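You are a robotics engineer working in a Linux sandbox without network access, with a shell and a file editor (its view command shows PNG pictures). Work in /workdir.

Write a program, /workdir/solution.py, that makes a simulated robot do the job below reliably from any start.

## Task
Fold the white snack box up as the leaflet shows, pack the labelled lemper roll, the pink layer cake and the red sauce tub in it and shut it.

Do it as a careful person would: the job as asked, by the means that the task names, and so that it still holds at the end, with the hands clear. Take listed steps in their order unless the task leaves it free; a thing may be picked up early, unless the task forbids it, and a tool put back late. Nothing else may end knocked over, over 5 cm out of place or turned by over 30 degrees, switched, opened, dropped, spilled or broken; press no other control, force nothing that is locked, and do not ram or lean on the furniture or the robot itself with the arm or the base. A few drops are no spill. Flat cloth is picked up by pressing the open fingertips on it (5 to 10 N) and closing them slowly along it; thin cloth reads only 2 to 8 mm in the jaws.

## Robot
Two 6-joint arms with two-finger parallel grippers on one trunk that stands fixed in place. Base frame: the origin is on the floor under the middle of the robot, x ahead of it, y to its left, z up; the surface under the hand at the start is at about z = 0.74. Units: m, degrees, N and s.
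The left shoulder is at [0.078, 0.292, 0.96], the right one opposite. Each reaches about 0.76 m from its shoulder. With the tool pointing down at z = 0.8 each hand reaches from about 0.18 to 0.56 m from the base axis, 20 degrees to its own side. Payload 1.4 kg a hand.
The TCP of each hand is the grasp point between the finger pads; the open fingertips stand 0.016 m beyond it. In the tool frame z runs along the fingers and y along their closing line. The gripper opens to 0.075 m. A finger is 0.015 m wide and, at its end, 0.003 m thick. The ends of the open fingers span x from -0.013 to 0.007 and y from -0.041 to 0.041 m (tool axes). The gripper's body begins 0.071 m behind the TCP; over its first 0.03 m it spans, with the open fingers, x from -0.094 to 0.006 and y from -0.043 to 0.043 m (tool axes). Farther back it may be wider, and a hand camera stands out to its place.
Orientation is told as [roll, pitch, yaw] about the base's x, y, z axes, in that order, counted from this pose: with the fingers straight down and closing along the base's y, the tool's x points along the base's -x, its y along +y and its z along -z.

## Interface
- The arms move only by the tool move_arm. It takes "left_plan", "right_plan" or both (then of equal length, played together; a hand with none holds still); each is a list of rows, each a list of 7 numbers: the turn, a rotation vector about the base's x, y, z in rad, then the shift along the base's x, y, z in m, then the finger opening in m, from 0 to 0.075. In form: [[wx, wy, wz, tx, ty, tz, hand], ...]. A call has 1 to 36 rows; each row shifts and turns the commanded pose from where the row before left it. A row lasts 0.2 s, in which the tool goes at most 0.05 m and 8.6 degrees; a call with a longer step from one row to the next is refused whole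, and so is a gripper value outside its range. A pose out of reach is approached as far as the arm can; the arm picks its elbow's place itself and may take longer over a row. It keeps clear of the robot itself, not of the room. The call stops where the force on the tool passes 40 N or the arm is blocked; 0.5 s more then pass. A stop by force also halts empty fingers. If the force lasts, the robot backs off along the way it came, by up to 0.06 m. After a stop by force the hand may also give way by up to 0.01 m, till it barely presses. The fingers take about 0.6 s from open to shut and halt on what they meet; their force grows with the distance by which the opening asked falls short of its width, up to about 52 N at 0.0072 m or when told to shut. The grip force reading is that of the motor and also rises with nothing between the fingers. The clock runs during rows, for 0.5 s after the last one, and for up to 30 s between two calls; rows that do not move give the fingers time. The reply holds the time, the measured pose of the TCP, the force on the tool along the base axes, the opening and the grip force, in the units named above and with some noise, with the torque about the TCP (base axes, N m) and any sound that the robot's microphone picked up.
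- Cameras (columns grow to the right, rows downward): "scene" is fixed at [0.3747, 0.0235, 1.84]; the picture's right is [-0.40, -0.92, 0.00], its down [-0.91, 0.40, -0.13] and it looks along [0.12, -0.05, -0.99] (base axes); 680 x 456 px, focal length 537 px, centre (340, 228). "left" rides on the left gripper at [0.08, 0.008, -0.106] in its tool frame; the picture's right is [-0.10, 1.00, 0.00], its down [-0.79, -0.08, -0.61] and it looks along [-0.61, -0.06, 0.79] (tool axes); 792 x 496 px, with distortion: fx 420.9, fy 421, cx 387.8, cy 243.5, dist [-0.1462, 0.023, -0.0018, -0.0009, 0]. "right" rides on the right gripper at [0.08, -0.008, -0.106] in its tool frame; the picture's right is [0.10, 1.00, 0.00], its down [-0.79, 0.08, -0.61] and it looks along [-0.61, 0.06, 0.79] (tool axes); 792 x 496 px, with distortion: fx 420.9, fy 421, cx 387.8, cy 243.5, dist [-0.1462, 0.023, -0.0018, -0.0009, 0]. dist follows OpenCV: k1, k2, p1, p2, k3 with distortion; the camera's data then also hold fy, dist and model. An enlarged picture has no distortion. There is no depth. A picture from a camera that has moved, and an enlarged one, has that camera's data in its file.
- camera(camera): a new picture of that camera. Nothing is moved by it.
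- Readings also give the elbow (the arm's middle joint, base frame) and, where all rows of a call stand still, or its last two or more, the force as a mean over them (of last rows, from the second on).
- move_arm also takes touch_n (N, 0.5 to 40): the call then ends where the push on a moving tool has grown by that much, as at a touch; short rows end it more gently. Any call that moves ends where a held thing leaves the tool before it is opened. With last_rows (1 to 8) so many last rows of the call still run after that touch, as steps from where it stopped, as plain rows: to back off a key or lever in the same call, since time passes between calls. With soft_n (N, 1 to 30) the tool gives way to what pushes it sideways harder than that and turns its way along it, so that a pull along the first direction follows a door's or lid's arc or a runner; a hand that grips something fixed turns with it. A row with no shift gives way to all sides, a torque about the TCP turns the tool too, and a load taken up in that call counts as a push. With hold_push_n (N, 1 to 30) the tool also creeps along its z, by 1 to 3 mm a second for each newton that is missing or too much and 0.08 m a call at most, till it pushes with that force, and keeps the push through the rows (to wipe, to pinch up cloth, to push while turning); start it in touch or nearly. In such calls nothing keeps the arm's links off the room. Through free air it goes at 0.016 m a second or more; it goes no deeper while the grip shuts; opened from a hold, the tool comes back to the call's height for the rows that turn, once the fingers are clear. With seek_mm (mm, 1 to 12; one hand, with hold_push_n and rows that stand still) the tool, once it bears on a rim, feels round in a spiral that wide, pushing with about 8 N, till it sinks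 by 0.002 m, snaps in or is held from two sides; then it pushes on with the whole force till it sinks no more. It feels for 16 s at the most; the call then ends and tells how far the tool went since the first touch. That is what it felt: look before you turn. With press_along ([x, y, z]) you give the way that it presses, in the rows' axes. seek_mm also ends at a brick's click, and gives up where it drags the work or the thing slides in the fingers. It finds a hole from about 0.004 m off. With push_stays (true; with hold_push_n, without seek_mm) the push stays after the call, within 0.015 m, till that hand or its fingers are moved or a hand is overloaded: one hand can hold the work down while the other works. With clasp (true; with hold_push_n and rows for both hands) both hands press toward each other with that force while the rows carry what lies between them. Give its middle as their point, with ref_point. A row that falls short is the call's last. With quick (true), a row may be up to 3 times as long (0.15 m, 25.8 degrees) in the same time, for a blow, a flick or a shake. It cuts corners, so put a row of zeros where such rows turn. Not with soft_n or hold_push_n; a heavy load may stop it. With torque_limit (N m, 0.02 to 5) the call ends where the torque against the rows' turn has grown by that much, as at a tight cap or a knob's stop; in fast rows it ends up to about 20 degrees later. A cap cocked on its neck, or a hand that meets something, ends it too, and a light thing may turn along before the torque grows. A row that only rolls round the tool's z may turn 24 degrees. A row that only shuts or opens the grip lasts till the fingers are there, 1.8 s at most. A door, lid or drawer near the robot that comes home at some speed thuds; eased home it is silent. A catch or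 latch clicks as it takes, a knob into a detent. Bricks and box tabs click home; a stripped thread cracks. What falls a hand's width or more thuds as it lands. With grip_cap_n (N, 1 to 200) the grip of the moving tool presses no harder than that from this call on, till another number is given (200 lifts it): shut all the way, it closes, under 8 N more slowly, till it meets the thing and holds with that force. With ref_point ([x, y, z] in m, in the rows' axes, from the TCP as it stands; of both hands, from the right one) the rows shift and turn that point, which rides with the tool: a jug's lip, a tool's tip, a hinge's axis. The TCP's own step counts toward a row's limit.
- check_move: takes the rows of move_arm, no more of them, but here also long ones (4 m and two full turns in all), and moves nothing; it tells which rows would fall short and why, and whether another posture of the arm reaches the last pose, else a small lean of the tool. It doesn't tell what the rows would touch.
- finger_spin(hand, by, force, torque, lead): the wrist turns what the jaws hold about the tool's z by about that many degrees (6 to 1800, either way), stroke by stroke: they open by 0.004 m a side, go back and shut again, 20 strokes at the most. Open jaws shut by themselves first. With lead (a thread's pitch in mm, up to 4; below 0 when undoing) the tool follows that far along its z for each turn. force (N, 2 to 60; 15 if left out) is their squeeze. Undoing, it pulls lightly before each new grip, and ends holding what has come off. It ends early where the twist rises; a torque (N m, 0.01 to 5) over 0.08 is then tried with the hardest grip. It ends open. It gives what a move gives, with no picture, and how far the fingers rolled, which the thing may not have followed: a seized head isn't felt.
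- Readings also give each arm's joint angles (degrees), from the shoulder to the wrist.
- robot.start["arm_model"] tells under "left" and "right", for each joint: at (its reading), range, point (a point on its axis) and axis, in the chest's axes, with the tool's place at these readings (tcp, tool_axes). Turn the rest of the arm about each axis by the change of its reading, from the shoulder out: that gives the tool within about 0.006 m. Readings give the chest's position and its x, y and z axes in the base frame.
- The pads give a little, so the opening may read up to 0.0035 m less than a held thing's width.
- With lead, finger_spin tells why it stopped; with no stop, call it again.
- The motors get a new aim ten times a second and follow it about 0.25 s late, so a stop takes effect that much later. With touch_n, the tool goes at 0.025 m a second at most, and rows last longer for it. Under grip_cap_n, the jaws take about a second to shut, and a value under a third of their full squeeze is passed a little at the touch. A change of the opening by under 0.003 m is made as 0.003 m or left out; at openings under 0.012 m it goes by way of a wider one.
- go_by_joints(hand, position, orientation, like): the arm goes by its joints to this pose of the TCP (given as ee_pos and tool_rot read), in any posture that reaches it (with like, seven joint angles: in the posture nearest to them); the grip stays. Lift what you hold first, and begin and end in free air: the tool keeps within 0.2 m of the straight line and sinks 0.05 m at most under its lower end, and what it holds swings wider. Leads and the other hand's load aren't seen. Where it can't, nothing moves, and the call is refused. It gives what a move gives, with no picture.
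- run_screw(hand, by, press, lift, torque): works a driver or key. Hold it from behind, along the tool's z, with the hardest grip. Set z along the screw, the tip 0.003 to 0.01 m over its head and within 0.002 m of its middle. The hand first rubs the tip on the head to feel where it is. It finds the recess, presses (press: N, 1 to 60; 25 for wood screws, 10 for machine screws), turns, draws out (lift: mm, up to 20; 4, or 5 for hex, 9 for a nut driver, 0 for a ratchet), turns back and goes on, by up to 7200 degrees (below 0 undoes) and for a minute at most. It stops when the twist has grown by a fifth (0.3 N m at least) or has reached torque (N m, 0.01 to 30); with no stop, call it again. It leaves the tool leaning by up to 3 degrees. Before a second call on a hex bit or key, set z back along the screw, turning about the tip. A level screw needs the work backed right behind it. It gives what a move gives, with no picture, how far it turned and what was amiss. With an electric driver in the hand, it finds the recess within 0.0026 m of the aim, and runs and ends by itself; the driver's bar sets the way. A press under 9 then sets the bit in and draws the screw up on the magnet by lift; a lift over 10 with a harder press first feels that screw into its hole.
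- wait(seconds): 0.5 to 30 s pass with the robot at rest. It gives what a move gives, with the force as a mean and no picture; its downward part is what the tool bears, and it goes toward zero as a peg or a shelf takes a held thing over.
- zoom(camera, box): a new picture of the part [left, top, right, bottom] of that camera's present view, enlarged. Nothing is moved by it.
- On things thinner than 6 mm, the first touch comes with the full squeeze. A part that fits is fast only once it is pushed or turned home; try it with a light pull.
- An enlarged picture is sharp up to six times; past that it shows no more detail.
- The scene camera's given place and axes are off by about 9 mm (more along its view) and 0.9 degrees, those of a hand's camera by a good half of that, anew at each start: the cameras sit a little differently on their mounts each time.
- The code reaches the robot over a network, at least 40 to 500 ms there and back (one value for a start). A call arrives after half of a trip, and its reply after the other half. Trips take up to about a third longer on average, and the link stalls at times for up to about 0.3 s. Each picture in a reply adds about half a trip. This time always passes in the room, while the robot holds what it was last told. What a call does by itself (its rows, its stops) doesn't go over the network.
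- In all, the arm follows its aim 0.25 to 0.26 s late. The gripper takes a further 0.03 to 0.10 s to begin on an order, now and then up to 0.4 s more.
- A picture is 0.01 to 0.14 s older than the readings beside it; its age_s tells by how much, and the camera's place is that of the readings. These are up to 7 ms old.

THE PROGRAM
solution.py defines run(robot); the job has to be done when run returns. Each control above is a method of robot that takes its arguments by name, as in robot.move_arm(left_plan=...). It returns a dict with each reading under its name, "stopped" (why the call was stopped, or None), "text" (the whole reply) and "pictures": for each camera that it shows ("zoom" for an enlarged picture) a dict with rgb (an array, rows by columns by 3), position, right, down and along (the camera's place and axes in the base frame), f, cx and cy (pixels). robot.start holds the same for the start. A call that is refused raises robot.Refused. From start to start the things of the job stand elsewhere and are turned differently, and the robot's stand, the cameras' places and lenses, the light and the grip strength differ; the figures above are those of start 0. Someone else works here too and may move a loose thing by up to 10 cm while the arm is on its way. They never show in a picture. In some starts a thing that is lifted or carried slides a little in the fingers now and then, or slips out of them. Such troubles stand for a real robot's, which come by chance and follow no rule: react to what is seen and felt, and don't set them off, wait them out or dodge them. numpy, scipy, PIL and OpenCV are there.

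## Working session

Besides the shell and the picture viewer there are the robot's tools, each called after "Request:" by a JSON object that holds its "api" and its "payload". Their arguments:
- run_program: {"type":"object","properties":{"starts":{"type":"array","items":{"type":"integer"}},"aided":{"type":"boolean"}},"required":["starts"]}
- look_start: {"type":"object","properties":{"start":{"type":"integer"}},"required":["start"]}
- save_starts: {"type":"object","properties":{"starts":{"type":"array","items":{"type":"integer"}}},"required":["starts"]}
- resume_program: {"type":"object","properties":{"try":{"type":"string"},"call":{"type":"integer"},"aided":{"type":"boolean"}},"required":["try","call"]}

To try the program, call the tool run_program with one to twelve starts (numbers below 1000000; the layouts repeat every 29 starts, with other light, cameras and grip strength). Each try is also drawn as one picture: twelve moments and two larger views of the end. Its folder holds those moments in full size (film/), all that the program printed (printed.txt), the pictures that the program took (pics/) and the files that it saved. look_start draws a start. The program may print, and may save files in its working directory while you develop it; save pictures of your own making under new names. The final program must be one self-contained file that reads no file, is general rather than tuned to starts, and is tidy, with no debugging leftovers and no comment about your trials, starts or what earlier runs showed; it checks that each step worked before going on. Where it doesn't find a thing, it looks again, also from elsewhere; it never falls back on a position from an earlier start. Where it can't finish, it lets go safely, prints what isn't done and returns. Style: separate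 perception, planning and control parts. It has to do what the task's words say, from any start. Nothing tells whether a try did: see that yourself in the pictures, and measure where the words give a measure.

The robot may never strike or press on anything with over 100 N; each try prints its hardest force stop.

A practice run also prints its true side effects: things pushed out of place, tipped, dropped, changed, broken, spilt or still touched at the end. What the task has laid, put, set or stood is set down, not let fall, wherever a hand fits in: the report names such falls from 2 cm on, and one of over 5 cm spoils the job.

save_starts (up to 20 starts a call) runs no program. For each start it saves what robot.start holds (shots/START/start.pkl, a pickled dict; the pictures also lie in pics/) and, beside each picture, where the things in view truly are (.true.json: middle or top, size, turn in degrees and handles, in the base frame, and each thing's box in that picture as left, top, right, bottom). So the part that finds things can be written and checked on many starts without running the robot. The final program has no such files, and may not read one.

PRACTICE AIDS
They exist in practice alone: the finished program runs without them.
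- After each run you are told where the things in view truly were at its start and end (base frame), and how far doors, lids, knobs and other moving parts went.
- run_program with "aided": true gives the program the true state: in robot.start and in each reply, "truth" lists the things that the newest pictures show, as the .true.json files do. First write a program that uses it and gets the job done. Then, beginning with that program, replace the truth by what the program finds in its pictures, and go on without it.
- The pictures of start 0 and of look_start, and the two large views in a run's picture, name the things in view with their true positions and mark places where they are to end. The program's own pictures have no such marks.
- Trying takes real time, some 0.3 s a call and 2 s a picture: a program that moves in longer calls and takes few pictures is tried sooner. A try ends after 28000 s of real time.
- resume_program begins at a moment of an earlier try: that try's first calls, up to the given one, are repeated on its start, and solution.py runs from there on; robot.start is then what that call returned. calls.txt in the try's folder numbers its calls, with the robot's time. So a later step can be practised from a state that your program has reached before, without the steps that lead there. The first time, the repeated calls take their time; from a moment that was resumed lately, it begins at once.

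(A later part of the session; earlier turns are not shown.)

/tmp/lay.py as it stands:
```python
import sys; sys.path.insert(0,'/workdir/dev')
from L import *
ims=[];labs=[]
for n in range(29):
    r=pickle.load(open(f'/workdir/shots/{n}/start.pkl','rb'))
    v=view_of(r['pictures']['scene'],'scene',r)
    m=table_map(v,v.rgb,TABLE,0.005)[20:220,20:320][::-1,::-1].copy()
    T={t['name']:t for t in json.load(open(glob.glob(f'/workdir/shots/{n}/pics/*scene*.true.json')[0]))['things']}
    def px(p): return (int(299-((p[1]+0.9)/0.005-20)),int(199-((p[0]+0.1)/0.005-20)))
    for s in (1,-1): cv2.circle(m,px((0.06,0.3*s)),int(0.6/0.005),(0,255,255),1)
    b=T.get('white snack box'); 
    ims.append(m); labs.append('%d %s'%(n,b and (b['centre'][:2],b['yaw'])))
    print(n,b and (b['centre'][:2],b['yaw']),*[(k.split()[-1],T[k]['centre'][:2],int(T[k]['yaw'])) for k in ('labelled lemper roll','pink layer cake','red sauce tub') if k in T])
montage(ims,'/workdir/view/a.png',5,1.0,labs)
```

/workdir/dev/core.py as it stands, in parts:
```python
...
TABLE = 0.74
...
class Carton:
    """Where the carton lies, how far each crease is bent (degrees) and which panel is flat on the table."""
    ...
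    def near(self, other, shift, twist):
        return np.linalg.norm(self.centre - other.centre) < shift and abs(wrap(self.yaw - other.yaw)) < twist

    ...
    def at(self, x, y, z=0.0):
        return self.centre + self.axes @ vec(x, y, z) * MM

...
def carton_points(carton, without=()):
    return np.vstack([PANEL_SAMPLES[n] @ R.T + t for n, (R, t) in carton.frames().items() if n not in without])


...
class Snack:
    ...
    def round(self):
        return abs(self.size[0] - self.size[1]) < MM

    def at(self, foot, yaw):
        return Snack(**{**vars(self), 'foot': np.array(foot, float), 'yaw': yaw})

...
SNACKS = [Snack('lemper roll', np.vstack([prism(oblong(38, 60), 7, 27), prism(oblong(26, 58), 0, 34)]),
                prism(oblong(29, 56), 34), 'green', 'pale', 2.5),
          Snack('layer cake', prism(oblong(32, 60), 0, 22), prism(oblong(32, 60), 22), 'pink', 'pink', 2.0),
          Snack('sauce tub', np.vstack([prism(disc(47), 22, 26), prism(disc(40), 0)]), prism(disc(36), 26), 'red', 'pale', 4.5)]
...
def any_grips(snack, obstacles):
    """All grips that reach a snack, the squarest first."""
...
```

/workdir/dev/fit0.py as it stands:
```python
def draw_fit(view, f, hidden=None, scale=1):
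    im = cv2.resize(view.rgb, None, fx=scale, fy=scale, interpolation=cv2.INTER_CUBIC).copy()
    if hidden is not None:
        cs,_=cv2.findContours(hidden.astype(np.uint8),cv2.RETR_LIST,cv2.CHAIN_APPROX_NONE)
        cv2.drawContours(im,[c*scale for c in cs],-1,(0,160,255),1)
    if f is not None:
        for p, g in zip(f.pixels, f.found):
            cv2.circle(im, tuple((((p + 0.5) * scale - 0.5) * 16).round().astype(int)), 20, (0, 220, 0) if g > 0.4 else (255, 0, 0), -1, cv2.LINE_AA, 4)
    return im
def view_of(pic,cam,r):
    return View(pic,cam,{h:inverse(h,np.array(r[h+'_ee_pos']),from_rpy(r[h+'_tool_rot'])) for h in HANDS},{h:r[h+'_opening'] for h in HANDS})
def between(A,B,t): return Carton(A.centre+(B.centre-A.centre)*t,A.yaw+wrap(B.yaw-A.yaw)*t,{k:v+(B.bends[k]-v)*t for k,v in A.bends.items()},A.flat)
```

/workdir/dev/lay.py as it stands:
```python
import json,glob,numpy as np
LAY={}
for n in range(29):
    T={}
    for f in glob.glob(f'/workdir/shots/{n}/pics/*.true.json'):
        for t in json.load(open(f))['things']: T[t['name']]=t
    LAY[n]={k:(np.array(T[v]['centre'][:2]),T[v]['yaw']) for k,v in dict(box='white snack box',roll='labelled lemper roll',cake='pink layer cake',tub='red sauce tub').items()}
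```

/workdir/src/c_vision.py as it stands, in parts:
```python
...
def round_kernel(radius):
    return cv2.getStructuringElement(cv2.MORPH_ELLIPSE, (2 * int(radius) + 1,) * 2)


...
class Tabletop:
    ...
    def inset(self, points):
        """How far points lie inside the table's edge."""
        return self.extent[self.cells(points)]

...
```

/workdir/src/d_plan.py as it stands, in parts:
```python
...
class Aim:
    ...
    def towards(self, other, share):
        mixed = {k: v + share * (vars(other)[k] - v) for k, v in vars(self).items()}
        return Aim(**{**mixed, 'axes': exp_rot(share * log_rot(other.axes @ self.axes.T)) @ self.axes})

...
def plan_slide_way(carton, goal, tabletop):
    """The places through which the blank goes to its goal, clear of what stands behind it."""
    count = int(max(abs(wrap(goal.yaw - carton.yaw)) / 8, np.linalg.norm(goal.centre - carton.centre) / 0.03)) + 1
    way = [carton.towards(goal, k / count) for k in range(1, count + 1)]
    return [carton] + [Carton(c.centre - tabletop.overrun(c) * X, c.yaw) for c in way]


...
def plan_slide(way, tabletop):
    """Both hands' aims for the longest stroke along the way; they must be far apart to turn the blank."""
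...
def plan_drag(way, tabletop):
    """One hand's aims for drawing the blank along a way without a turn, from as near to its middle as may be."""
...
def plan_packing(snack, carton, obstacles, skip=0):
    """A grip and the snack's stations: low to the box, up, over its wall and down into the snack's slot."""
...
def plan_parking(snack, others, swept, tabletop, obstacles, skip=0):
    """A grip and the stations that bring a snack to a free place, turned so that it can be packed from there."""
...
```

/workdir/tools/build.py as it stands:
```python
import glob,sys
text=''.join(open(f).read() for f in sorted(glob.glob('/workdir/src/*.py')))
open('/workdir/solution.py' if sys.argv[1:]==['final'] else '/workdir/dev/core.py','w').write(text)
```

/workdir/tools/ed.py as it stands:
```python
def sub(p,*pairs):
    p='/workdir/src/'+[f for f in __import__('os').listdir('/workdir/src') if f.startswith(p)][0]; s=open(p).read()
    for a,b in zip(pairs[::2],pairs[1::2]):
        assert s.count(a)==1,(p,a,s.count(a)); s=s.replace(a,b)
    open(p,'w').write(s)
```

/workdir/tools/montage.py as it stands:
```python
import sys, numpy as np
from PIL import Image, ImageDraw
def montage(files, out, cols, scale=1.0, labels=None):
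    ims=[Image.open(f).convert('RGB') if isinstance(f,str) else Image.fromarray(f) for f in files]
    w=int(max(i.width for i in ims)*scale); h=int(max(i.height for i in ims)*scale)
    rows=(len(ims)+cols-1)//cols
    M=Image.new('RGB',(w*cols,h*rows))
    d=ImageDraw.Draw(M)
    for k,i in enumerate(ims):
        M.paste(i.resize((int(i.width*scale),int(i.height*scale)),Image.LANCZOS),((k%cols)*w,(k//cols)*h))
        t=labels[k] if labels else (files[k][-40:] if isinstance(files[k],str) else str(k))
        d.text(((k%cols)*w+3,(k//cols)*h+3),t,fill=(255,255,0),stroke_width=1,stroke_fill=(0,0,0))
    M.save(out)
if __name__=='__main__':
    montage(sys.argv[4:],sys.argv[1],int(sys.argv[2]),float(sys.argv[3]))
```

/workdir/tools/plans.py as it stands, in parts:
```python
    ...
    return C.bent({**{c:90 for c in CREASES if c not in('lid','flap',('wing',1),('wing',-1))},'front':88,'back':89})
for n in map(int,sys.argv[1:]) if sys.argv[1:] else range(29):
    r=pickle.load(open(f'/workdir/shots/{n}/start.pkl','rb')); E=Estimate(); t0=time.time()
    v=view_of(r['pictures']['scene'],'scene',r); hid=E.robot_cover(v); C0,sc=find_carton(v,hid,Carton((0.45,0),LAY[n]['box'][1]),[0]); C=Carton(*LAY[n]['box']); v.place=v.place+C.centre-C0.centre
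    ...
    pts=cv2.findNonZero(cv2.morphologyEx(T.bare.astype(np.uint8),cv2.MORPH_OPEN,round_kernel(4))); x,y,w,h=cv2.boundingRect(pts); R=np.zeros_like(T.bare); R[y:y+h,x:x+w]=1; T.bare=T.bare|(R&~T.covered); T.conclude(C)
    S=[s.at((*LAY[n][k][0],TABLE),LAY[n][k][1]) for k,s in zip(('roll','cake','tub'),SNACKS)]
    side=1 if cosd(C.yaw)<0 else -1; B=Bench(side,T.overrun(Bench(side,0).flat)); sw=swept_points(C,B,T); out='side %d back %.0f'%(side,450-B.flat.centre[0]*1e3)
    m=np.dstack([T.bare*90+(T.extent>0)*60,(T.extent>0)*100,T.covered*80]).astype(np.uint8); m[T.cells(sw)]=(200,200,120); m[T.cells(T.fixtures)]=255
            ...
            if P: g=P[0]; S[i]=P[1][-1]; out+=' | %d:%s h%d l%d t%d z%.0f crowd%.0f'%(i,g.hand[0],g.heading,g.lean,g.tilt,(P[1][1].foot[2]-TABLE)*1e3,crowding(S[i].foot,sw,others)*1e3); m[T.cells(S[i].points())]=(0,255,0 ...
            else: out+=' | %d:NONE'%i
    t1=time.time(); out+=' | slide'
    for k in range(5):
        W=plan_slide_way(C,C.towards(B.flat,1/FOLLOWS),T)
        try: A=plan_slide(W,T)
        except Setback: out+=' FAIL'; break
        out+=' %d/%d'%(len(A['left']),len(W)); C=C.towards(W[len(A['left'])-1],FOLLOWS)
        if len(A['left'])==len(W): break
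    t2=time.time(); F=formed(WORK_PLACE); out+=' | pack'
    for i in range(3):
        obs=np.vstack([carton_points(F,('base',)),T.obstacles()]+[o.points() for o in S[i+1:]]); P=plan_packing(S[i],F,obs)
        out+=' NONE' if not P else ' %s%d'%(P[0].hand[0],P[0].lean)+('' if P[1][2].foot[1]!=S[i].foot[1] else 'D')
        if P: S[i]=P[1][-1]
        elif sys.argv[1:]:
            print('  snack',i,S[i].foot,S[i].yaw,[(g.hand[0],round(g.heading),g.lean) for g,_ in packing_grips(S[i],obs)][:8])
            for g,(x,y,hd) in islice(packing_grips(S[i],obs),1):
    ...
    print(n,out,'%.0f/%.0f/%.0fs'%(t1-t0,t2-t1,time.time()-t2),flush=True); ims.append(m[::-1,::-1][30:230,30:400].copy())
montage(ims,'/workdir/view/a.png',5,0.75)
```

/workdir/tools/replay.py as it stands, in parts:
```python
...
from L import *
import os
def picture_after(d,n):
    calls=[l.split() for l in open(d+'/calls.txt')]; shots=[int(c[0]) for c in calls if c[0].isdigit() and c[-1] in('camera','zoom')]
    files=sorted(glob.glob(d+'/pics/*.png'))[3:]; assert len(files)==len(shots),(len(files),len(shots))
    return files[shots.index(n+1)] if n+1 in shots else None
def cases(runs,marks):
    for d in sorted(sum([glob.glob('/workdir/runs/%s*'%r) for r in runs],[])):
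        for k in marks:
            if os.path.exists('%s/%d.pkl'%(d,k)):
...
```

```bash
cd /workdir; python3 - <<'E'
s=open('tools/plans.py').read()
s=s.replace("for n in map(int,sys.argv[1:]) if sys.argv[1:] else range(29):","import os\nSEED=int(os.environ.get('SEED',0)); rng=np.random.default_rng(SEED)\ndef jog(p,T=None):\n    while SEED:\n        a=rng.uniform(0,6.28); q=np.array(p[:2])+rng.uniform(.04,.1)*vec(np.cos(a),np.sin(a))\n        if T.inset(vec(*q,TABLE))>0.04: return q\n    return np.array(p[:2])\nfor n in map(int,sys.argv[1:]) if sys.argv[1:] else range(29):")
s=s.replace("    S=[s.at((*LAY[n][k][0],TABLE),LAY[n][k][1])","    if SEED%2: C=Carton(jog(C.centre,T),C.yaw)\n    S=[s.at((*(LAY[n][k][0] if SEED%2 else jog(LAY[n][k][0],T)),TABLE),LAY[n][k][1])")
s=s.replace("""    for k in range(5):
        W=plan_slide_way(C,C.towards(B.flat,1/FOLLOWS),T)
        try: A=plan_slide(W,T)
        except Setback: out+=' FAIL'; break
        out+=' %d/%d'%(len(A['left']),len(W)); C=C.towards(W[len(A['left'])-1],FOLLOWS)
        if len(A['left'])==len(W): break
""","""    for k in range(8):
        if C.near(B.flat,0.014,4): break
        W=plan_slide_way(C,C.towards(B.flat,1/FOLLOWS),T); A=plan_slide(W,T)
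        if A is None:
            W=plan_slide_way(C,Carton(W[-1].centre,C.yaw),T); out+=' drag'
            try: A=plan_drag(W,T)
            except Setback: out+=' FAIL'; break
        c=max(map(len,A.values())); out+=' %d/%d'%(c,len(W)); C=C.towards(W[c-1],FOLLOWS)
""")
s=s.replace("""P=plan_packing(S[i],F,obs)
""","""P=plan_packing(S[i],F,obs)
        if not P:
            Q=plan_parking(S[i],S[i+1:],carton_points(F),T,obs); out+=' aside'
            if Q: S[i]=Q[1][-1]; P=plan_packing(S[i],F,obs)
""")
s=s.replace("montage(ims,'/workdir/view/a.png',5,0.75)","")
open('tools/plans.py','w').write(s)
E
(OMP_NUM_THREADS=1 python3 tools/plans.py > /tmp/p0.txt 2>&1 &) ; sleep 2; OMP_NUM_THREADS=1 SEED=2 timeout 570 python3 tools/plans.py > /tmp/p2.txt 2>&1; cat /tmp/p0.txt; echo; grep -E "NONE|FAIL|aside|drag|Error" /tmp/p2.txt; wc -l /tmp/p2.txt
```

```text
0 side 1 back 0 | 1:l h0 l15 t0 z12 crowd0 | 2:r h120 l15 t0 z12 crowd0 | slide 4/4 | pack l27 l30 r31 1/1/0s
1 side -1 back 0 | 0:l h180 l15 t0 z12 crowd0 | 1:l h0 l15 t0 z12 crowd0 | 2:r h30 l15 t0 z12 crowd0 | slide 7/9 3/3 | pack l27 l30 r31 1/1/0s
2 side 1 back 0 | 0:l h0 l28 t0 z12 crowd0 | slide 14/14 | pack l27 l30 r31 1/2/0s
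3 side 1 back 0 | 0:l h0 l15 t0 z12 crowd0 | 1:r h195 l49 t0 z30 crowd0 | slide 13/13 3/3 | pack l27 r30 r31 2/2/0s
4 side 1 back 0 | 0:l h180 l15 t0 z12 crowd0 | 1:l h0 l28 t0 z12 crowd0 | slide 8/8 | pack l27 l30 r31 1/1/0s
5 side -1 back 0 | 0:l h0 l0 t-12 z45 crowd0 | 1:l h0 l0 t-12 z45 crowd0 | slide 10/10 | pack l27 l30 r31 1/1/0s
6 side -1 back 0 | 0:l h0 l15 t0 z12 crowd0 | 1:l h0 l15 t0 z12 crowd0 | slide 11/11 | pack l27 l30 r31 1/1/0s
7 side 1 back 0 | 0:l h180 l15 t0 z12 crowd0 | 1:l h0 l15 t12 z12 crowd0 | slide 14/14 | pack l27 l30 r31 1/2/0s
8 side -1 back 0 | 0:l h0 l15 t0 z12 crowd0 | 1:l h0 l15 t0 z30 crowd0 | slide 10/16 7/7 | pack l27 l30 r31 1/2/0s
9 side 1 back 0 | 0:l h180 l28 t0 z12 crowd0 | 1:l h0 l0 t0 z12 crowd0 | slide 16/16 | pack l27 l30 r31 1/2/0s
10 side 1 back 0 | 0:l h180 l0 t-12 z12 crowd0 | 1:l h180 l15 t0 z12 crowd0 | 2:r h120 l15 t0 z12 crowd0 | slide 7/11 5/5 | pack l27 l30 r31 1/2/0s
11 side 1 back 0 | 0:l h180 l46 t0 z12 crowd0 | 1:l h0 l15 t0 z12 crowd0 | slide 13/16 4/4 | pack l27 l30 r31 1/2/0s
12 side -1 back 0 | 0:l h0 l15 t0 z12 crowd0 | 1:r h0 l28 t0 z30 crowd0 | slide 10/10 | pack l27 r30 r31 2/1/0s
13 side 1 back 5 | 0:l h0 l15 t-12 z12 crowd0 | 1:l h0 l15 t0 z12 crowd0 | slide 11/11 2/2 | pack aside NONE aside NONE r7 1/1/7s
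14 side 1 back 0 | 0:l h0 l15 t0 z12 crowd0 | 1:l h0 l15 t0 z30 crowd0 | 2:r h0 l15 t0 z12 crowd0 | slide 8/8 | pack l28 l30 r31 2/1/0s
15 side -1 back 0 | 0:l h180 l15 t0 z12 crowd0 | 1:l h0 l15 t0 z12 crowd0 | slide 7/13 7/7 | pack l27 l30 r31 1/3/0s
16 side -1 back 0 | 0:l h0 l15 t0 z12 crowd0 | 1:l h180 l15 t0 z12 crowd0 | 2:r h0 l15 t0 z12 crowd0 | slide 7/7 | pack l27 l30 r31 1/1/0s
17 side 1 back 0 | 0:l h180 l46 t0 z12 crowd0 | 1:l h0 l15 t0 z12 crowd0 | slide 13/13 | pack l27 l30 r31 1/1/0s
18 side -1 back 0 | 0:l h0 l38 t0 z12 crowd0 | 1:l h0 l15 t0 z30 crowd0 | slide 7/13 7/7 | pack l27 l30 r31 1/2/0s
19 side 1 back 0 | 0:l h0 l15 t0 z12 crowd0 | 1:l h180 l15 t0 z12 crowd0 | 2:r h60 l15 t0 z12 crowd0 | slide 8/8 | pack l27 l30 r31 1/1/0s
20 side 1 back 0 | 0:l h180 l15 t0 z12 crowd0 | 1:l h180 l15 t0 z12 crowd0 | slide 13/13 | pack l27 l30 r31 1/2/0s
21 side -1 back 0 | 0:l h0 l15 t0 z12 crowd0 | 1:l h0 l0 t0 z12 crowd0 | slide 8/14 7/7 | pack l27 l30 r31 1/3/0s
22 side -1 back 0 | 0:l h0 l0 t0 z12 crowd0 | 1:l h0 l15 t0 z12 crowd0 | slide 11/11 | pack l27 l30 r31 1/1/0s
23 side -1 back 0 | 0:l h180 l15 t0 z12 crowd0 | 1:l h0 l28 t0 z12 crowd0 | 2:r h0 l15 t0 z12 crowd0 | slide 8/16 9/9 | pack l27 l30 r31 1/3/0s
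24 side -1 back 0 | 0:l h0 l15 t0 z12 crowd0 | 1:l h-30 l46 t-12 z12 crowd0 | slide 8/14 7/7 | pack l27 aside l30 r31 1/2/1s
25 side 1 back 0 | 0:l h0 l15 t0 z12 crowd0 | 1:l h180 l-15 t0 z12 crowd0 | 2:r h0 l15 t0 z12 crowd0 | slide 4/4 | pack l27 l30 r31 1/1/0s
26 side 1 back 0 | 0:l h180 l15 t0 z12 crowd0 | 1:l h180 l28 t0 z12 crowd0 | slide 13/15 3/3 | pack l27 l30 r31 1/2/0s

13 side 1 back 5 | 0:l h195 l38 t12 z12 crowd0 | 1:l h0 l15 t0 z12 crowd0 | slide 11/11 2/2 | pack aside NONE aside NONE r7 1/1/5s
17 side 1 back 0 | 0:NONE | 1:l h0 l15 t0 z12 crowd0 | slide 13/13 | pack aside NONE l30 r31 1/1/0s
29 /tmp/p2.txt
```

```bash
cd /workdir; tail -2 /tmp/p0.txt; python3 tools/plans.py 13 2>&1 | cut -c1-200 | head -40; python3 - <<'E'
import sys; sys.path.insert(0,'/workdir/dev')
from lay import LAY
for n in range(29): print(n,{k:([round(x,2) for x in v[0]],round(v[1])) for k,v in LAY[n].items() if k in('box','roll','cake','tub')})
E
```

```text
27 side 1 back 0 | 0:l h180 l15 t0 z12 crowd0 | 1:l h0 l15 t0 z12 crowd0 | slide 10/10 | pack l27 l30 r31 1/1/0s
28 side 1 back 0 | 0:l h0 l15 t0 z12 crowd0 | 1:l h180 l0 t0 z12 crowd0 | 2:r h0 l15 t0 z12 crowd0 | slide | pack l27 l30 r31 1/0/0s
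  snack 0 [0.572 0.332 0.74 ] -86.42366562500266 [('l', 0, 27), ('l', 0, 28)]
     [-332.  142.   24.] 62 410 33 60 40 ('back ear', -1) body
     [-332.  142.   48.] 60 410 57 60 40 ('back ear', -1) body
     [-304.  114.   48.] 66 382 57 60 40 ('back ear', -1) body
     [-276.   86.   48.] 68 354 57 60 40 ('back ear', -1) body
     [-248.   58.   48.] 68 326 46 60 40 ('back ear', -1) body
     [-221.   31.   48.] 63 298 21 60 21 ('wing', -1) palm
     [-193.    3.   48.] 58 270 12 53 12 ('wing', -1) palm
     [-165.  -25.   48.] 55 243 -7 45 28 ('wing', -1) palm
     [-165.  -25.   80.] 58 243 1 47 29 flap palm
     [-127.  -22.   80.] 60 245 2 19 29 ('outer', -1) f
     [-88. -20.  80.] 56 248 -1 13 17 ('inner', -1) f
     [-50. -17.  80.] 51 251 -1 18 11 flap f
     [-50.  -5.  40.] 58 263 6 19 8 flap f
     [-50.   3.   3.] 64 271 6 19 6 flap motor
   tip height 0.005518772333394817
  snack 1 [0.364 0.3   0.74 ] -30.000000000000007 [('l', 0, 35)]
     [-300.  -66.   24.] 39 258 28 60 40 ('back ear', -1) body
     [-300.  -66.   48.] 40 258 36 60 40 ('back ear', -1) body
     [-266.  -56.   48.] 40 239 23 60 40 ('back ear', -1) body
     [-232.  -46.   48.] 40 228 12 60 40 ('back ear', -1) body
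     [-199.  -35.   48.] 41 226 8 60 40 ('back ear', -1) body
     [-165.  -25.   48.] 44 232 7 45 40 ('back ear', -1) body
     [-165.  -25.   80.] 47 232 -9 45 40 ('back ear', -1) body
     [-124.  -22.   80.] 53 236 -9 13 23 ('outer', -1) f
     [-83. -19.  80.] 61 239 -13 13 16 ('rim', -1) f
     [-42. -15.  80.] 62 242 -12 15 40 ('back ear', -1) body
     [ -1. -12.  80.] 59 245 -15 18 40 ('back ear', -1) body
     [-1. -0. 40.] 61 257 16 27 16 flap f
     [-1.  8.  3.] 61 265 9 19 12 lid f
   tip height 0.006071796769724469
13 side 1 back 5 | 0:l h0 l15 t-12 z12 crowd0 | 1:l h0 l15 t0 z12 crowd0 | slide 11/11 2/2 | pack aside NONE aside NONE r7 1/2/10s
0 {'box': ([np.float64(0.48), np.float64(0.06)], 171), 'roll': ([np.float64(0.34), np.float64(0.28)], -145), 'cake': ([np.float64(0.57), np.float64(0.29)], -108), 'tub': ([np.float64(0.41), np.float64(-0.31)], 42)}
1 {'box': ([np.float64(0.51), np.float64(-0.17)], -15), 'roll': ([np.float64(0.36), np.float64(0.32)], 37), 'cake': ([np.float64(0.5), np.float64(0.24)], 10), 'tub': ([np.float64(0.42), np.float64(-0.35)], 137)}
2 {'box': ([np.float64(0.41), np.float64(-0.18)], -107), 'roll': ([np.float64(0.63), np.float64(0.18)], -125), 'cake': ([np.float64(0.35), np.float64(0.27)], 28), 'tub': ([np.float64(0.54), np.float64(-0.43)], -152)}
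3 {'box': ([np.float64(0.32), np.float64(-0.12)], -111), 'roll': ([np.float64(0.46), np.float64(0.32)], -119), 'cake': ([np.float64(0.23), np.float64(0.19)], -141), 'tub': ([np.float64(0.33), np.float64(-0.39)], 122)}
4 {'box': ([np.float64(0.44), np.float64(-0.15)], -152), 'roll': ([np.float64(0.51), np.float64(0.13)], 96), 'cake': ([np.float64(0.65), np.float64(0.2)], -111), 'tub': ([np.float64(0.35), np.float64(-0.48)], -108)}
5 {'box': ([np.float64(0.44), np.float64(-0.19)], -10), 'roll': ([np.float64(0.24), np.float64(0.08)], -167), 'cake': ([np.float64(0.25), np.float64(0.2)], -154), 'tub': ([np.float64(0.4), np.float64(-0.57)], 132)}
6 {'box': ([np.float64(0.44), np.float64(-0.21)], 22), 'roll': ([np.float64(0.41), np.float64(0.29)], -80), 'cake': ([np.float64(0.53), np.float64(0.13)], -85), 'tub': ([np.float64(0.54), np.float64(-0.48)], 79)}
7 {'box': ([np.float64(0.41), np.float64(-0.02)], -108), 'roll': ([np.float64(0.44), np.float64(0.28)], 91), 'cake': ([np.float64(0.6), np.float64(0.17)], 163), 'tub': ([np.float64(0.38), np.float64(-0.37)], 173)}
8 {'box': ([np.float64(0.35), np.float64(-0.16)], -89), 'roll': ([np.float64(0.39), np.float64(0.16)], 149), 'cake': ([np.float64(0.45), np.float64(0.08)], -124), 'tub': ([np.float64(0.28), np.float64(-0.45)], -166)}
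9 {'box': ([np.float64(0.4), np.float64(-0.2)], -91), 'roll': ([np.float64(0.58), np.float64(0.11)], 100), 'cake': ([np.float64(0.33), np.float64(0.12)], -63), 'tub': ([np.float64(0.53), np.float64(-0.43)], -48)}
10 {'box': ([np.float64(0.46), np.float64(0.02)], 123), 'roll': ([np.float64(0.25), np.float64(0.28)], 25), 'cake': ([np.float64(0.54), np.float64(0.33)], 115), 'tub': ([np.float64(0.28), np.float64(-0.29)], 53)}
11 {'box': ([np.float64(0.47), np.float64(-0.2)], -94), 'roll': ([np.float64(0.71), np.float64(0.16)], 50), 'cake': ([np.float64(0.44), np.float64(0.25)], 176), 'tub': ([np.float64(0.37), np.float64(-0.5)], -14)}
12 {'box': ([np.float64(0.41), np.float64(-0.2)], -49), 'roll': ([np.float64(0.49), np.float64(0.18)], -26), 'cake': ([np.float64(0.26), np.float64(0.08)], 73), 'tub': ([np.float64(0.31), np.float64(-0.52)], 105)}
13 {'box': ([np.float64(0.36), np.float64(-0.19)], -180), 'roll': ([np.float64(0.57), np.float64(0.08)], -8), 'cake': ([np.float64(0.42), np.float64(0.22)], -25), 'tub': ([np.float64(0.4), np.float64(-0.62)], -3)}
14 {'box': ([np.float64(0.37), np.float64(0.12)], -148), 'roll': ([np.float64(0.31), np.float64(0.32)], -152), 'cake': ([np.float64(0.44), np.float64(0.35)], -47), 'tub': ([np.float64(0.42), np.float64(-0.27)], -20)}
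15 {'box': ([np.float64(0.44), np.float64(-0.11)], -71), 'roll': ([np.float64(0.42), np.float64(0.28)], 18), 'cake': ([np.float64(0.55), np.float64(0.2)], 162), 'tub': ([np.float64(0.4), np.float64(-0.4)], 171)}
16 {'box': ([np.float64(0.48), np.float64(-0.04)], 35), 'roll': ([np.float64(0.49), np.float64(0.36)], 178), 'cake': ([np.float64(0.54), np.float64(0.25)], 40), 'tub': ([np.float64(0.47), np.float64(-0.34)], -113)}
17 {'box': ([np.float64(0.58), np.float64(-0.24)], 130), 'roll': ([np.float64(0.68), np.float64(0.05)], 83), 'cake': ([np.float64(0.43), np.float64(0.07)], -123), 'tub': ([np.float64(0.4), np.float64(-0.55)], -168)}
18 {'box': ([np.float64(0.5), np.float64(-0.26)], -8), 'roll': ([np.float64(0.66), np.float64(0.15)], -122), 'cake': ([np.float64(0.42), np.float64(0.07)], -149), 'tub': ([np.float64(0.44), np.float64(-0.6)], -19)}
19 {'box': ([np.float64(0.42), np.float64(0.01)], -142), 'roll': ([np.float64(0.37), np.float64(0.22)], -58), 'cake': ([np.float64(0.59), np.float64(0.26)], 23), 'tub': ([np.float64(0.55), np.float64(-0.32)], 121)}
20 {'box': ([np.float64(0.43), np.float64(-0.06)], -113), 'roll': ([np.float64(0.55), np.float64(0.34)], 153), 'cake': ([np.float64(0.46), np.float64(0.27)], 41), 'tub': ([np.float64(0.49), np.float64(-0.52)], -9)}
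21 {'box': ([np.float64(0.44), np.float64(-0.29)], -14), 'roll': ([np.float64(0.51), np.float64(0.19)], 0), 'cake': ([np.float64(0.3), np.float64(0.12)], -131), 'tub': ([np.float64(0.3), np.float64(-0.48)], 166)}
22 {'box': ([np.float64(0.43), np.float64(-0.22)], 9), 'roll': ([np.float64(0.3), np.float64(0.14)], 118), 'cake': ([np.float64(0.56), np.float64(0.16)], -134), 'tub': ([np.float64(0.54), np.float64(-0.52)], -57)}
23 {'box': ([np.float64(0.44), np.float64(-0.03)], -89), 'roll': ([np.float64(0.46), np.float64(0.28)], 97), 'cake': ([np.float64(0.62), np.float64(0.22)], -148), 'tub': ([np.float64(0.49), np.float64(-0.35)], -147)}
24 {'box': ([np.float64(0.46), np.float64(-0.23)], -72), 'roll': ([np.float64(0.51), np.float64(0.16)], 0), 'cake': ([np.float64(0.68), np.float64(0.04)], -47), 'tub': ([np.float64(0.49), np.float64(-0.54)], 104)}
25 {'box': ([np.float64(0.46), np.float64(0.06)], 179), 'roll': ([np.float64(0.49), np.float64(0.33)], -65), 'cake': ([np.float64(0.29), np.float64(0.32)], 67), 'tub': ([np.float64(0.31), np.float64(-0.23)], 179)}
26 {'box': ([np.float64(0.39), np.float64(-0.14)], -100), 'roll': ([np.float64(0.44), np.float64(0.23)], 92), 'cake': ([np.float64(0.62), np.float64(0.16)], 97), 'tub': ([np.float64(0.48), np.float64(-0.46)], 95)}
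27 {'box': ([np.float64(0.46), np.float64(-0.18)], -132), 'roll': ([np.float64(0.47), np.float64(0.2)], 39), 'cake': ([np.float64(0.49), np.float64(0.31)], 168), 'tub': ([np.float64(0.53), np.float64(-0.49)], 107)}
28 {'box': ([np.float64(0.46), np.float64(-0.01)], 179), 'roll': ([np.float64(0.54), np.float64(0.31)], -80), 'cake': ([np.float64(0.33), np.float64(0.19)], 53), 'tub': ([np.float64(0.52), np.float64(-0.38)], -85)}
```

```bash
cd /workdir; sed -n '/    def conclude/,/^def fit_snack/p' src/c_vision.py; sed -i 's/^    side=1 if cosd/    if sys.argv[1:]: print("fix",T.fixtures.min(0),T.fixtures.max(0),len(T.fixtures),T.fixtures[T.fixtures[:,0]<.6][::20])\n    side=1 if cosd/' tools/plans.py; python3 tools/plans.py 13 2>&1 | cut -c1-200 | head -12
```

```text
    def conclude(self, carton):
        blank = np.zeros(self.bare.shape, np.uint8)
        blank[self.cells(carton_points(carton))] = 1
        blank = cv2.dilate(blank, round_kernel(5))
        solid = cv2.morphologyEx(self.bare.astype(np.uint8), cv2.MORPH_OPEN, round_kernel(4)) > 0
        labels = cv2.connectedComponents((cv2.dilate(solid.astype(np.uint8), round_kernel(8)) | blank))[1]
        table = (labels == labels[self.cells(carton.centre)]) & solid
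        extent = cv2.fillConvexPoly(0 * blank, cv2.convexHull(cv2.findNonZero(table.astype(np.uint8))), 1)
        large = cv2.morphologyEx((self.covered & ~self.bare & (blank == 0)).astype(np.uint8), cv2.MORPH_OPEN, round_kernel(9))
        large &= cv2.erode(extent, round_kernel(4))
        self.extent = cv2.distanceTransform(extent, cv2.DIST_L2, 5) * MAP_CELL
        self.fixtures = MAP_POINTS[::2, ::2][large[::2, ::2] > 0]

    @staticmethod
    def cells(points):
        cells = ((points[..., :2] - MAP_CORNER) / MAP_CELL).round().astype(int)
        return tuple(np.moveaxis(np.clip(cells, 0, np.array(MAP_POINTS.shape[:2]) - 1), -1, 0))

    def inset(self, points):
        """How far points lie inside the table's edge."""
        return self.extent[self.cells(points)]

    def overrun(self, carton, clearance=0.012):
        """How far the carton would have to come nearer to keep clear of what stands behind it."""
        points = carton_points(carton)[::3]
        behind = self.fixtures[self.fixtures[:, 0] > 0.55]
        beside = abs(points[:, None, 1] - behind[:, 1]) < clearance
        return np.max((points[:, None, 0] + clearance - behind[:, 0])[beside], initial=0.0)

    def obstacles(self):
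        """Points of the large things, taken to rise steeply from their feet."""
        return np.vstack([self.fixtures[::3] + vec(0.6, 0, 1) * h for h in (0, 0.03, 0.06, 0.1, 0.15, 0.2)])


def fit_snack(view, gains, snack):
fix [ 0.18  -0.468  0.74 ] [0.908 0.132 0.74 ] 1507 [[ 0.18  -0.308  0.74 ]
 [ 0.18   0.076  0.74 ]]
  snack 0 [0.572 0.332 0.74 ] -86.42366562500266 [('l', 0, 27), ('l', 0, 28)]
     [-332.  142.   24.] 62 410 33 60 40 ('back ear', -1) body
     [-332.  142.   48.] 60 410 57 60 40 ('back ear', -1) body
     [-304.  114.   48.] 66 382 57 60 40 ('back ear', -1) body
     [-276.   86.   48.] 68 354 57 60 40 ('back ear', -1) body
     [-248.   58.   48.] 68 326 46 60 40 ('back ear', -1) body
     [-221.   31.   48.] 63 298 21 60 21 ('wing', -1) palm
     [-193.    3.   48.] 58 270 12 53 12 ('wing', -1) palm
     [-165.  -25.   48.] 55 243 -7 45 28 ('wing', -1) palm
     [-165.  -25.   80.] 58 243 1 47 29 flap palm
```

```bash
cd /workdir; python3 - <<'E'
import sys; sys.path.insert(0,'tools')
from ed import sub
sub('c',"large &= cv2.erode(extent, round_kernel(4))","large &= cv2.erode(extent, round_kernel(4)) & (MAP_POINTS[..., 0] > 0.27)")
E
python3 tools/plans.py 13 2>&1 | tail -1 | cut -c1-200; (OMP_NUM_THREADS=1 SEED=3 python3 tools/plans.py > /tmp/p3.txt 2>&1 &) ; sleep 2; OMP_NUM_THREADS=1 SEED=4 timeout 570 python3 tools/plans.py > /tmp/p4.txt 2>&1; sleep 20; grep -E "NONE|FAIL|aside|drag|Error" /tmp/p3.txt /tmp/p4.txt; wc -l /tmp/p3.txt /tmp/p4.txt
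```

```text
13 side 1 back 5 | 0:l h0 l15 t-12 z12 crowd0 | 1:l h0 l15 t0 z12 crowd0 | slide 11/11 2/2 | pack l27 l30 r31 1/1/0s
/tmp/p3.txt:24 side -1 back 0 | 0:l h0 l15 t0 z12 crowd0 | 1:l h-30 l46 t-12 z12 crowd0 | 2:r h30 l15 t0 z30 crowd0 | slide 8/14 7/7 | pack l27 aside l30 r31 1/2/1s
/tmp/p4.txt:5 side -1 back 0 | 0:l h0 l15 t0 z12 crowd0 | 1:NONE | slide 10/10 | pack l27 aside NONE r31 1/1/1s
/tmp/p4.txt:12 side -1 back 0 | 0:l h0 l15 t0 z12 crowd0 | 1:NONE | slide 10/10 | pack l27 aside NONE r31 3/1/1s
  29 /tmp/p3.txt
  29 /tmp/p4.txt
  58 total
```

```bash
cd /workdir; cat > /tmp/reach.py <<'E'
import sys; sys.path.insert(0,'/workdir/dev')
from L import *
import core
obs=np.array([[5.,5,5]])
tm=core.trunk_margin
for extra in (0,0.012):
  core.trunk_margin=lambda *a: tm(*a)+extra
  print('margin',0.015-extra)
  for x in (0.20,0.215,0.23,0.25,0.27):
    print(x,[sum(next(any_grips(SNACKS[1].at((x,y,TABLE),yaw),obs),None) is not None for yaw in range(0,180,30)) for y in (0,0.05,0.1,0.15,0.2,0.25,0.3,0.35,0.4)],flush=True)
E
OMP_NUM_THREADS=1 timeout 550 python3 /tmp/reach.py
```

```text
margin 0.015
0.2 [0, 0, 3, 3, 3, 0, 0, 0, 0]
0.215 [4, 2, 6, 6, 6, 2, 0, 0, 0]
0.23 [6, 6, 6, 6, 6, 6, 6, 6, 6]
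0.25 [6, 6, 6, 6, 6, 6, 6, 6, 6]
0.27 [6, 6, 6, 6, 6, 6, 6, 6, 6]
margin 0.002999999999999999
0.2 [0, 0, 6, 6, 6, 0, 0, 0, 0]
0.215 [6, 6, 6, 6, 6, 6, 6, 6, 6]
0.23 [6, 6, 6, 6, 6, 6, 6, 6, 6]
0.25 [6, 6, 6, 6, 6, 6, 6, 6, 6]
0.27 [6, 6, 6, 6, 6, 6, 6, 6, 6]
```

```bash
cd /workdir; python3 - <<'E'
s=open('tools/plans.py').read()
s=s.replace("    r=pickle.load","    rng=np.random.default_rng([SEED,n]); r=pickle.load")
s=s.replace("out+=' | %d:NONE'%i","out+=' | %d:NONE at %s %d grips %d'%(i,S[i].foot[:2],S[i].yaw,len(list(islice(any_grips(S[i],obs),12))))")
open('tools/plans.py','w').write(s)
E
for S in 4 6 8 10; do (OMP_NUM_THREADS=1 SEED=$S python3 tools/plans.py 3 5 10 12 13 17 21 22 24 25 2>&1 | grep -E "^[0-9]+ side" > /tmp/p$S.txt &) ; sleep 3; done; sleep 150; grep -E "NONE|FAIL|aside|drag|Error" /tmp/p4.txt /tmp/p6.txt /tmp/p8.txt /tmp/p10.txt; wc -l /tmp/p4.txt /tmp/p6.txt /tmp/p8.txt /tmp/p10.txt
```

```text
/tmp/p4.txt:5 side -1 back 0 | 0:NONE at [0.232 0.144] -167 grips 12 | 1:NONE at [0.211 0.172] -154 grips 0 | slide 10/10 | pack aside NONE aside NONE r31 117/1/12s
/tmp/p4.txt:24 side -1 back 0 | 0:l h0 l15 t0 z12 crowd0 | 1:l h-30 l46 t-12 z12 crowd0 | slide 8/14 7/7 | pack l27 aside l30 r31 1/2/1s
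/tmp/p6.txt:24 side -1 back 0 | 0:l h0 l15 t0 z12 crowd0 | 1:NONE at [0.742 0.099] -47 grips 0 | slide 8/14 7/7 | pack l27 aside NONE r31 2/4/1s
  10 /tmp/p4.txt
  10 /tmp/p6.txt
  10 /tmp/p8.txt
  10 /tmp/p10.txt
  40 total
```

Request:
{"api": "run_program", "payload": {"starts": [140,92,119,71,68,69,70,72,73,74,75,76], "aided": true}}

```text
start 140: the program ran to its end; ended at 419 s after 290 calls; force stops 0; side effects: none; picture: runs/094_start140/film.png
truly, at the start (base frame, m): white snack box middle [0.46, -0.228, 0.741], turned -72.0 degrees; labelled lemper roll middle [0.509, 0.155, 0.757], turned 0.0 degrees; white snack box inside top [0.464, -0.226, 0.743], turned -72.0 degrees; pink layer cake middle [0.685, 0.034, 0.751], turned -47.0 degrees; red sauce tub middle [0.491, -0.54, 0.753], turned 104.0 degrees; white snack box right front ear middle [0.41, -0.373, 0.741], turned to -0.0 degrees (shut 90.0, open 0.0); white snack box front wall middle [0.371, -0.257, 0.741], turned to 0.0 degrees (shut 90.0, open 0.0); white snack box right outer wall middle [0.501, -0.352, 0.741], turned to 0.0 degrees (shut 90.0, open 0.0); white snack box right wall top middle [0.512, -0.386, 0.741], turned to 0.0 degrees (shut 90.0, open 0.0); white snack box right inner wall middle [0.523, -0.42, 0.741], turned to 0.0 degrees (shut 90.0, open 0.0); white snack box right back ear middle [0.586, -0.316, 0.741], turned to 0.0 degrees (shut 90.0, open 0.0); white snack box left front ear middle [0.334, -0.14, 0.741], turned to -0.0 degrees (shut 90.0, open 0.0); white snack box back wall middle [0.55, -0.199, 0.741], turned to -0.0 degrees (shut 90.0, open 0.0); white snack box left outer wall middle [0.42, -0.103, 0.741], turned to 0.0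 degrees (shut 90.0, open 0.0); white snack box left wall top middle [0.409, -0.069, 0.741], turned to 0.0 degrees (shut 90.0, open 0.0); white snack box left back ear middle [0.511, -0.083, 0.741], turned to 0.0 degrees (shut 90.0, open 0.0)
truly, at the end (base frame, m): white snack box middle [0.46, -0.228, 0.741], turned -72.0 degrees; labelled lemper roll middle [0.559, 0.348, 0.757], turned 94.0 degrees; white snack box inside top [0.464, -0.226, 0.743], turned -72.0 degrees; pink layer cake middle [0.701, 0.041, 0.751], turned -38.0 degrees; red sauce tub middle [0.491, -0.54, 0.753], turned 104.0 degrees; white snack box right front ear middle [0.41, -0.373, 0.741], turned to -0.0 degrees (shut 90.0, open 0.0); white snack box front wall middle [0.371, -0.257, 0.741], turned to 0.0 degrees (shut 90.0, open 0.0); white snack box right outer wall middle [0.501, -0.352, 0.741], turned to 0.0 degrees (shut 90.0, open 0.0); white snack box right wall top middle [0.512, -0.386, 0.741], turned to 0.0 degrees (shut 90.0, open 0.0); white snack box right inner wall middle [0.523, -0.42, 0.741], turned to 0.0 degrees (shut 90.0, open 0.0); white snack box left front ear middle [0.334, -0.14, 0.741], turned to -0.0 degrees (shut 90.0, open 0.0); white snack box left outer wall middle [0.42, -0.103, 0.741], turned to 0.0 degrees (shut 90.0, open 0.0); white snack box right back ear middle [0.586, -0.316, 0.741], turned to 0.0 degrees (shut 90.0, open 0.0); white snack box back wall middle [0.55, -0.199, 0.741], turned to -0.0 degrees (shut 90.0, open 0.0); white snack box left wall top middle [0.409, -0.069, 0.741], turned to 0.0 degrees (shut 90.0, open 0.0); white snack box left inner wall middle [0.398, -0.035, 0.741], turned to 0.0 degrees (shut 90.0, open 0.0)
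truly, parts that move: white snack box right front ear turns from 90 (shut) to 0 (open) degrees: -0 at the start, -0 to -0 on the way, -0 at the end; white snack box front wall turns from 90 (shut) to 0 (open) degrees: 0 at the start, 0 to 0 on the way, 0 at the end; white snack box right outer wall turns from 90 (shut) to 0 (open) degrees: 0 at the start, 0 to 0 on the way, 0 at the end; white snack box right wall top turns from 90 (shut) to 0 (open) degrees: 0 at the start, 0 to 0 on the way, 0 at the end; white snack box right inner wall turns from 90 (shut) to 0 (open) degrees: 0 at the start, 0 to 0 on the way, 0 at the end; white snack box right back ear turns from 90 (shut) to 0 (open) degrees: 0 at the start, 0 to 0 on the way, 0 at the end; white snack box left front ear turns from 90 (shut) to 0 (open) degrees: -0 at the start, -0 to -0 on the way, -0 at the end; white snack box back wall turns from 90 (shut) to 0 (open) degrees: -0 at the start, -0 to -0 on the way, -0 at the end
FAILED in 1 lay the blank out at call 288: Setback('the layer cake is not where it was') | setbacks 31 | lid=-0.0? flap=-0.0?

start 92: the program ran to its end; ended at 678 s after 330 calls; force stops 1, the hardest at 40 N; side effects: none; picture: runs/094_start92/film.png
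truly, at the start (base frame, m): white snack box middle [0.445, -0.192, 0.741], turned -10.0 degrees; labelled lemper roll middle [0.243, 0.081, 0.757], turned -167.0 degrees; white snack box inside top [0.446, -0.188, 0.743], turned -10.0 degrees; pink layer cake middle [0.246, 0.202, 0.751], turned -154.0 degrees; red sauce tub middle [0.401, -0.572, 0.753], turned 132.0 degrees; white snack box left lid wing middle [0.369, 0.012, 0.741], turned to 0.0 degrees (shut 90.0, open 0.0); white snack box left back ear middle [0.341, -0.079, 0.741], turned to 0.0 degrees (shut 90.0, open 0.0); white snack box left front ear middle [0.308, -0.261, 0.741], turned to -0.0 degrees (shut 90.0, open 0.0); white snack box left inner wall middle [0.246, -0.156, 0.741], turned to 0.0 degrees (shut 90.0, open 0.0); white snack box left wall top middle [0.281, -0.162, 0.741], turned to 0.0 degrees (shut 90.0, open 0.0); white snack box left outer wall middle [0.316, -0.169, 0.741], turned to 0.0 degrees (shut 90.0, open 0.0); white snack box lid middle [0.478, -0.008, 0.741], turned to -0.0 degrees (shut 90.0, open 0.0); white snack box front wall middle [0.429, -0.284, 0.741], turned to 0.0 degrees (shut 90.0, open 0.0); white snack box back wall middle [0.462, -0.099, 0.741], turned to -0.0 degrees (shut 90.0, open 0.0); white snack box tuck flap middle [0.493, 0.079, 0.741], turned to -0.0 degrees (shut 90.0, open 0.0); white snack box right front ear middle [0.55, -0.304, 0.741], turned to -0.0 degrees (shut 90.0, open 0.0)
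truly, at the end (base frame, m): white snack box middle [0.427, 0.008, 0.741], turned -87.0 degrees; white snack box left wall top middle [0.421, 0.103, 0.807], turned to 89.1 degrees (shut 90.0, open 0.0); white snack box left outer wall middle [0.421, 0.106, 0.774], turned to 89.6 degrees (shut 90.0, open 0.0); white snack box right front ear middle [0.398, -0.089, 0.773], turned to 89.5 degrees (shut 90.0, open 0.0); white snack box right wall top middle [0.432, -0.087, 0.807], turned to 89.9 degrees (shut 90.0, open 0.0); white snack box left inner wall middle [0.421, 0.099, 0.775], turned to 90.3 degrees (shut 90.0, open 0.0); white snack box left lid wing middle [0.422, 0.095, 0.78], turned to 89.8 degrees (shut 90.0, open 0.0); white snack box right outer wall middle [0.432, -0.091, 0.774], turned to 89.6 degrees (shut 90.0, open 0.0); white snack box right inner wall middle [0.432, -0.084, 0.775], turned to 89.4 degrees (shut 90.0, open 0.0); white snack box right lid wing middle [0.432, -0.079, 0.78], turned to 90.8 degrees (shut 90.0, open 0.0); white snack box front wall middle [0.365, 0.004, 0.774], turned to 89.2 degrees (shut 90.0, open 0.0); white snack box tuck flap middle [0.368, 0.004, 0.773], turned to 88.6 degrees (shut 90.0, open 0.0); white snack box lid middle [0.427, 0.008, 0.804], turned to 91.0 degrees (shut 90.0, open 0.0)
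truly, parts that move: white snack box left lid wing turns from 90 (shut) to 0 (open) degrees: 0 at the start, 0 to 172 on the way, 89.8 at the end; white snack box left back ear turns from 90 (shut) to 0 (open) degrees: 0 at the start, -0.9 to 119.9 on the way, 89.6 at the end; white snack box left front ear turns from 90 (shut) to 0 (open) degrees: -0 at the start, -0 to 91.6 on the way, 89.5 at the end; white snack box left inner wall turns from 90 (shut) to 0 (open) degrees: 0 at the start, 0 to 111.1 on the way, 90.3 at the end; white snack box left wall top turns from 90 (shut) to 0 (open) degrees: 0 at the start, 0 to 90.9 on the way, 89.1 at the end; white snack box left outer wall turns from 90 (shut) to 0 (open) degrees: 0 at the start, -1.7 to 90.4 on the way, 89.6 at the end; white snack box lid turns from 90 (shut) to 0 (open) degrees: -0 at the start, -5.4 to 91.1 on the way, 91 at the end; white snack box front wall turns from 90 (shut) to 0 (open) degrees: 0 at the start, -4.7 to 117.1 on the way, 89.2 at the end
ok | setbacks 0 | lid=91.0? flap=88.6?

start 119: the program ran to its end; ended at 423 s after 245 calls; force stops 0; side effects: none; picture: runs/094_start119/film.png
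truly, at the start (base frame, m): white snack box middle [0.321, -0.121, 0.741], turned -111.0 degrees; labelled lemper roll middle [0.46, 0.319, 0.757], turned -119.0 degrees; white snack box inside top [0.325, -0.122, 0.743], turned -111.0 degrees; pink layer cake middle [0.229, 0.192, 0.751], turned -141.0 degrees; red sauce tub middle [0.331, -0.39, 0.753], turned 122.0 degrees; white snack box right outer wall middle [0.273, -0.243, 0.741], turned to 0.0 degrees (shut 90.0, open 0.0); white snack box front wall middle [0.234, -0.087, 0.741], turned to 0.0 degrees (shut 90.0, open 0.0); white snack box right wall top middle [0.26, -0.276, 0.741], turned to 0.0 degrees (shut 90.0, open 0.0); white snack box right front ear middle [0.19, -0.201, 0.741], turned to -0.0 degrees (shut 90.0, open 0.0); white snack box back wall middle [0.409, -0.155, 0.741], turned to -0.0 degrees (shut 90.0, open 0.0); white snack box left front ear middle [0.28, 0.027, 0.741], turned to -0.0 degrees (shut 90.0, open 0.0); white snack box right back ear middle [0.363, -0.269, 0.741], turned to 0.0 degrees (shut 90.0, open 0.0); white snack box right inner wall middle [0.247, -0.309, 0.741], turned to 0.0 degrees (shut 90.0, open 0.0); white snack box left wall top middle [0.382, 0.034, 0.741], turned to 0.0 degrees (shut 90.0, open 0.0); white snack box left inner wall middle [0.395, 0.067, 0.741], turned to 0.0 degrees (shut 90.0, open 0.0); white snack box left outer wall middle [0.369, 0.001, 0.741], turned to 0.0 degrees (shut 90.0, open 0.0)
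truly, at the end (base frame, m): white snack box middle [0.321, -0.121, 0.741], turned -111.0 degrees; labelled lemper roll middle [0.37, 0.318, 0.757], turned -57.0 degrees; white snack box inside top [0.325, -0.122, 0.743], turned -111.0 degrees; pink layer cake middle [0.23, 0.2, 0.751], turned -135.0 degrees; red sauce tub middle [0.331, -0.39, 0.753], turned 122.0 degrees; white snack box right inner wall middle [0.247, -0.309, 0.741], turned to 0.0 degrees (shut 90.0, open 0.0); white snack box right wall top middle [0.26, -0.276, 0.741], turned to 0.0 degrees (shut 90.0, open 0.0); white snack box right back ear middle [0.363, -0.269, 0.741], turned to 0.0 degrees (shut 90.0, open 0.0); white snack box right outer wall middle [0.273, -0.243, 0.741], turned to 0.0 degrees (shut 90.0, open 0.0); white snack box right lid wing middle [0.455, -0.293, 0.741], turned to 0.0 degrees (shut 90.0, open 0.0); white snack box right front ear middle [0.19, -0.201, 0.741], turned to -0.0 degrees (shut 90.0, open 0.0); white snack box back wall middle [0.409, -0.155, 0.741], turned to -0.0 degrees (shut 90.0, open 0.0); white snack box lid middle [0.495, -0.189, 0.741], turned to -0.0 degrees (shut 90.0, open 0.0); white snack box front wall middle [0.234, -0.087, 0.741], turned to 0.0 degrees (shut 90.0, open 0.0); white snack box tuck flap middle [0.577, -0.222, 0.741], turned to -0.0 degrees (shut 90.0, open 0.0); white snack box left inner wall middle [0.395, 0.067, 0.741], turned to 0.0 degrees (shut 90.0, open 0.0)
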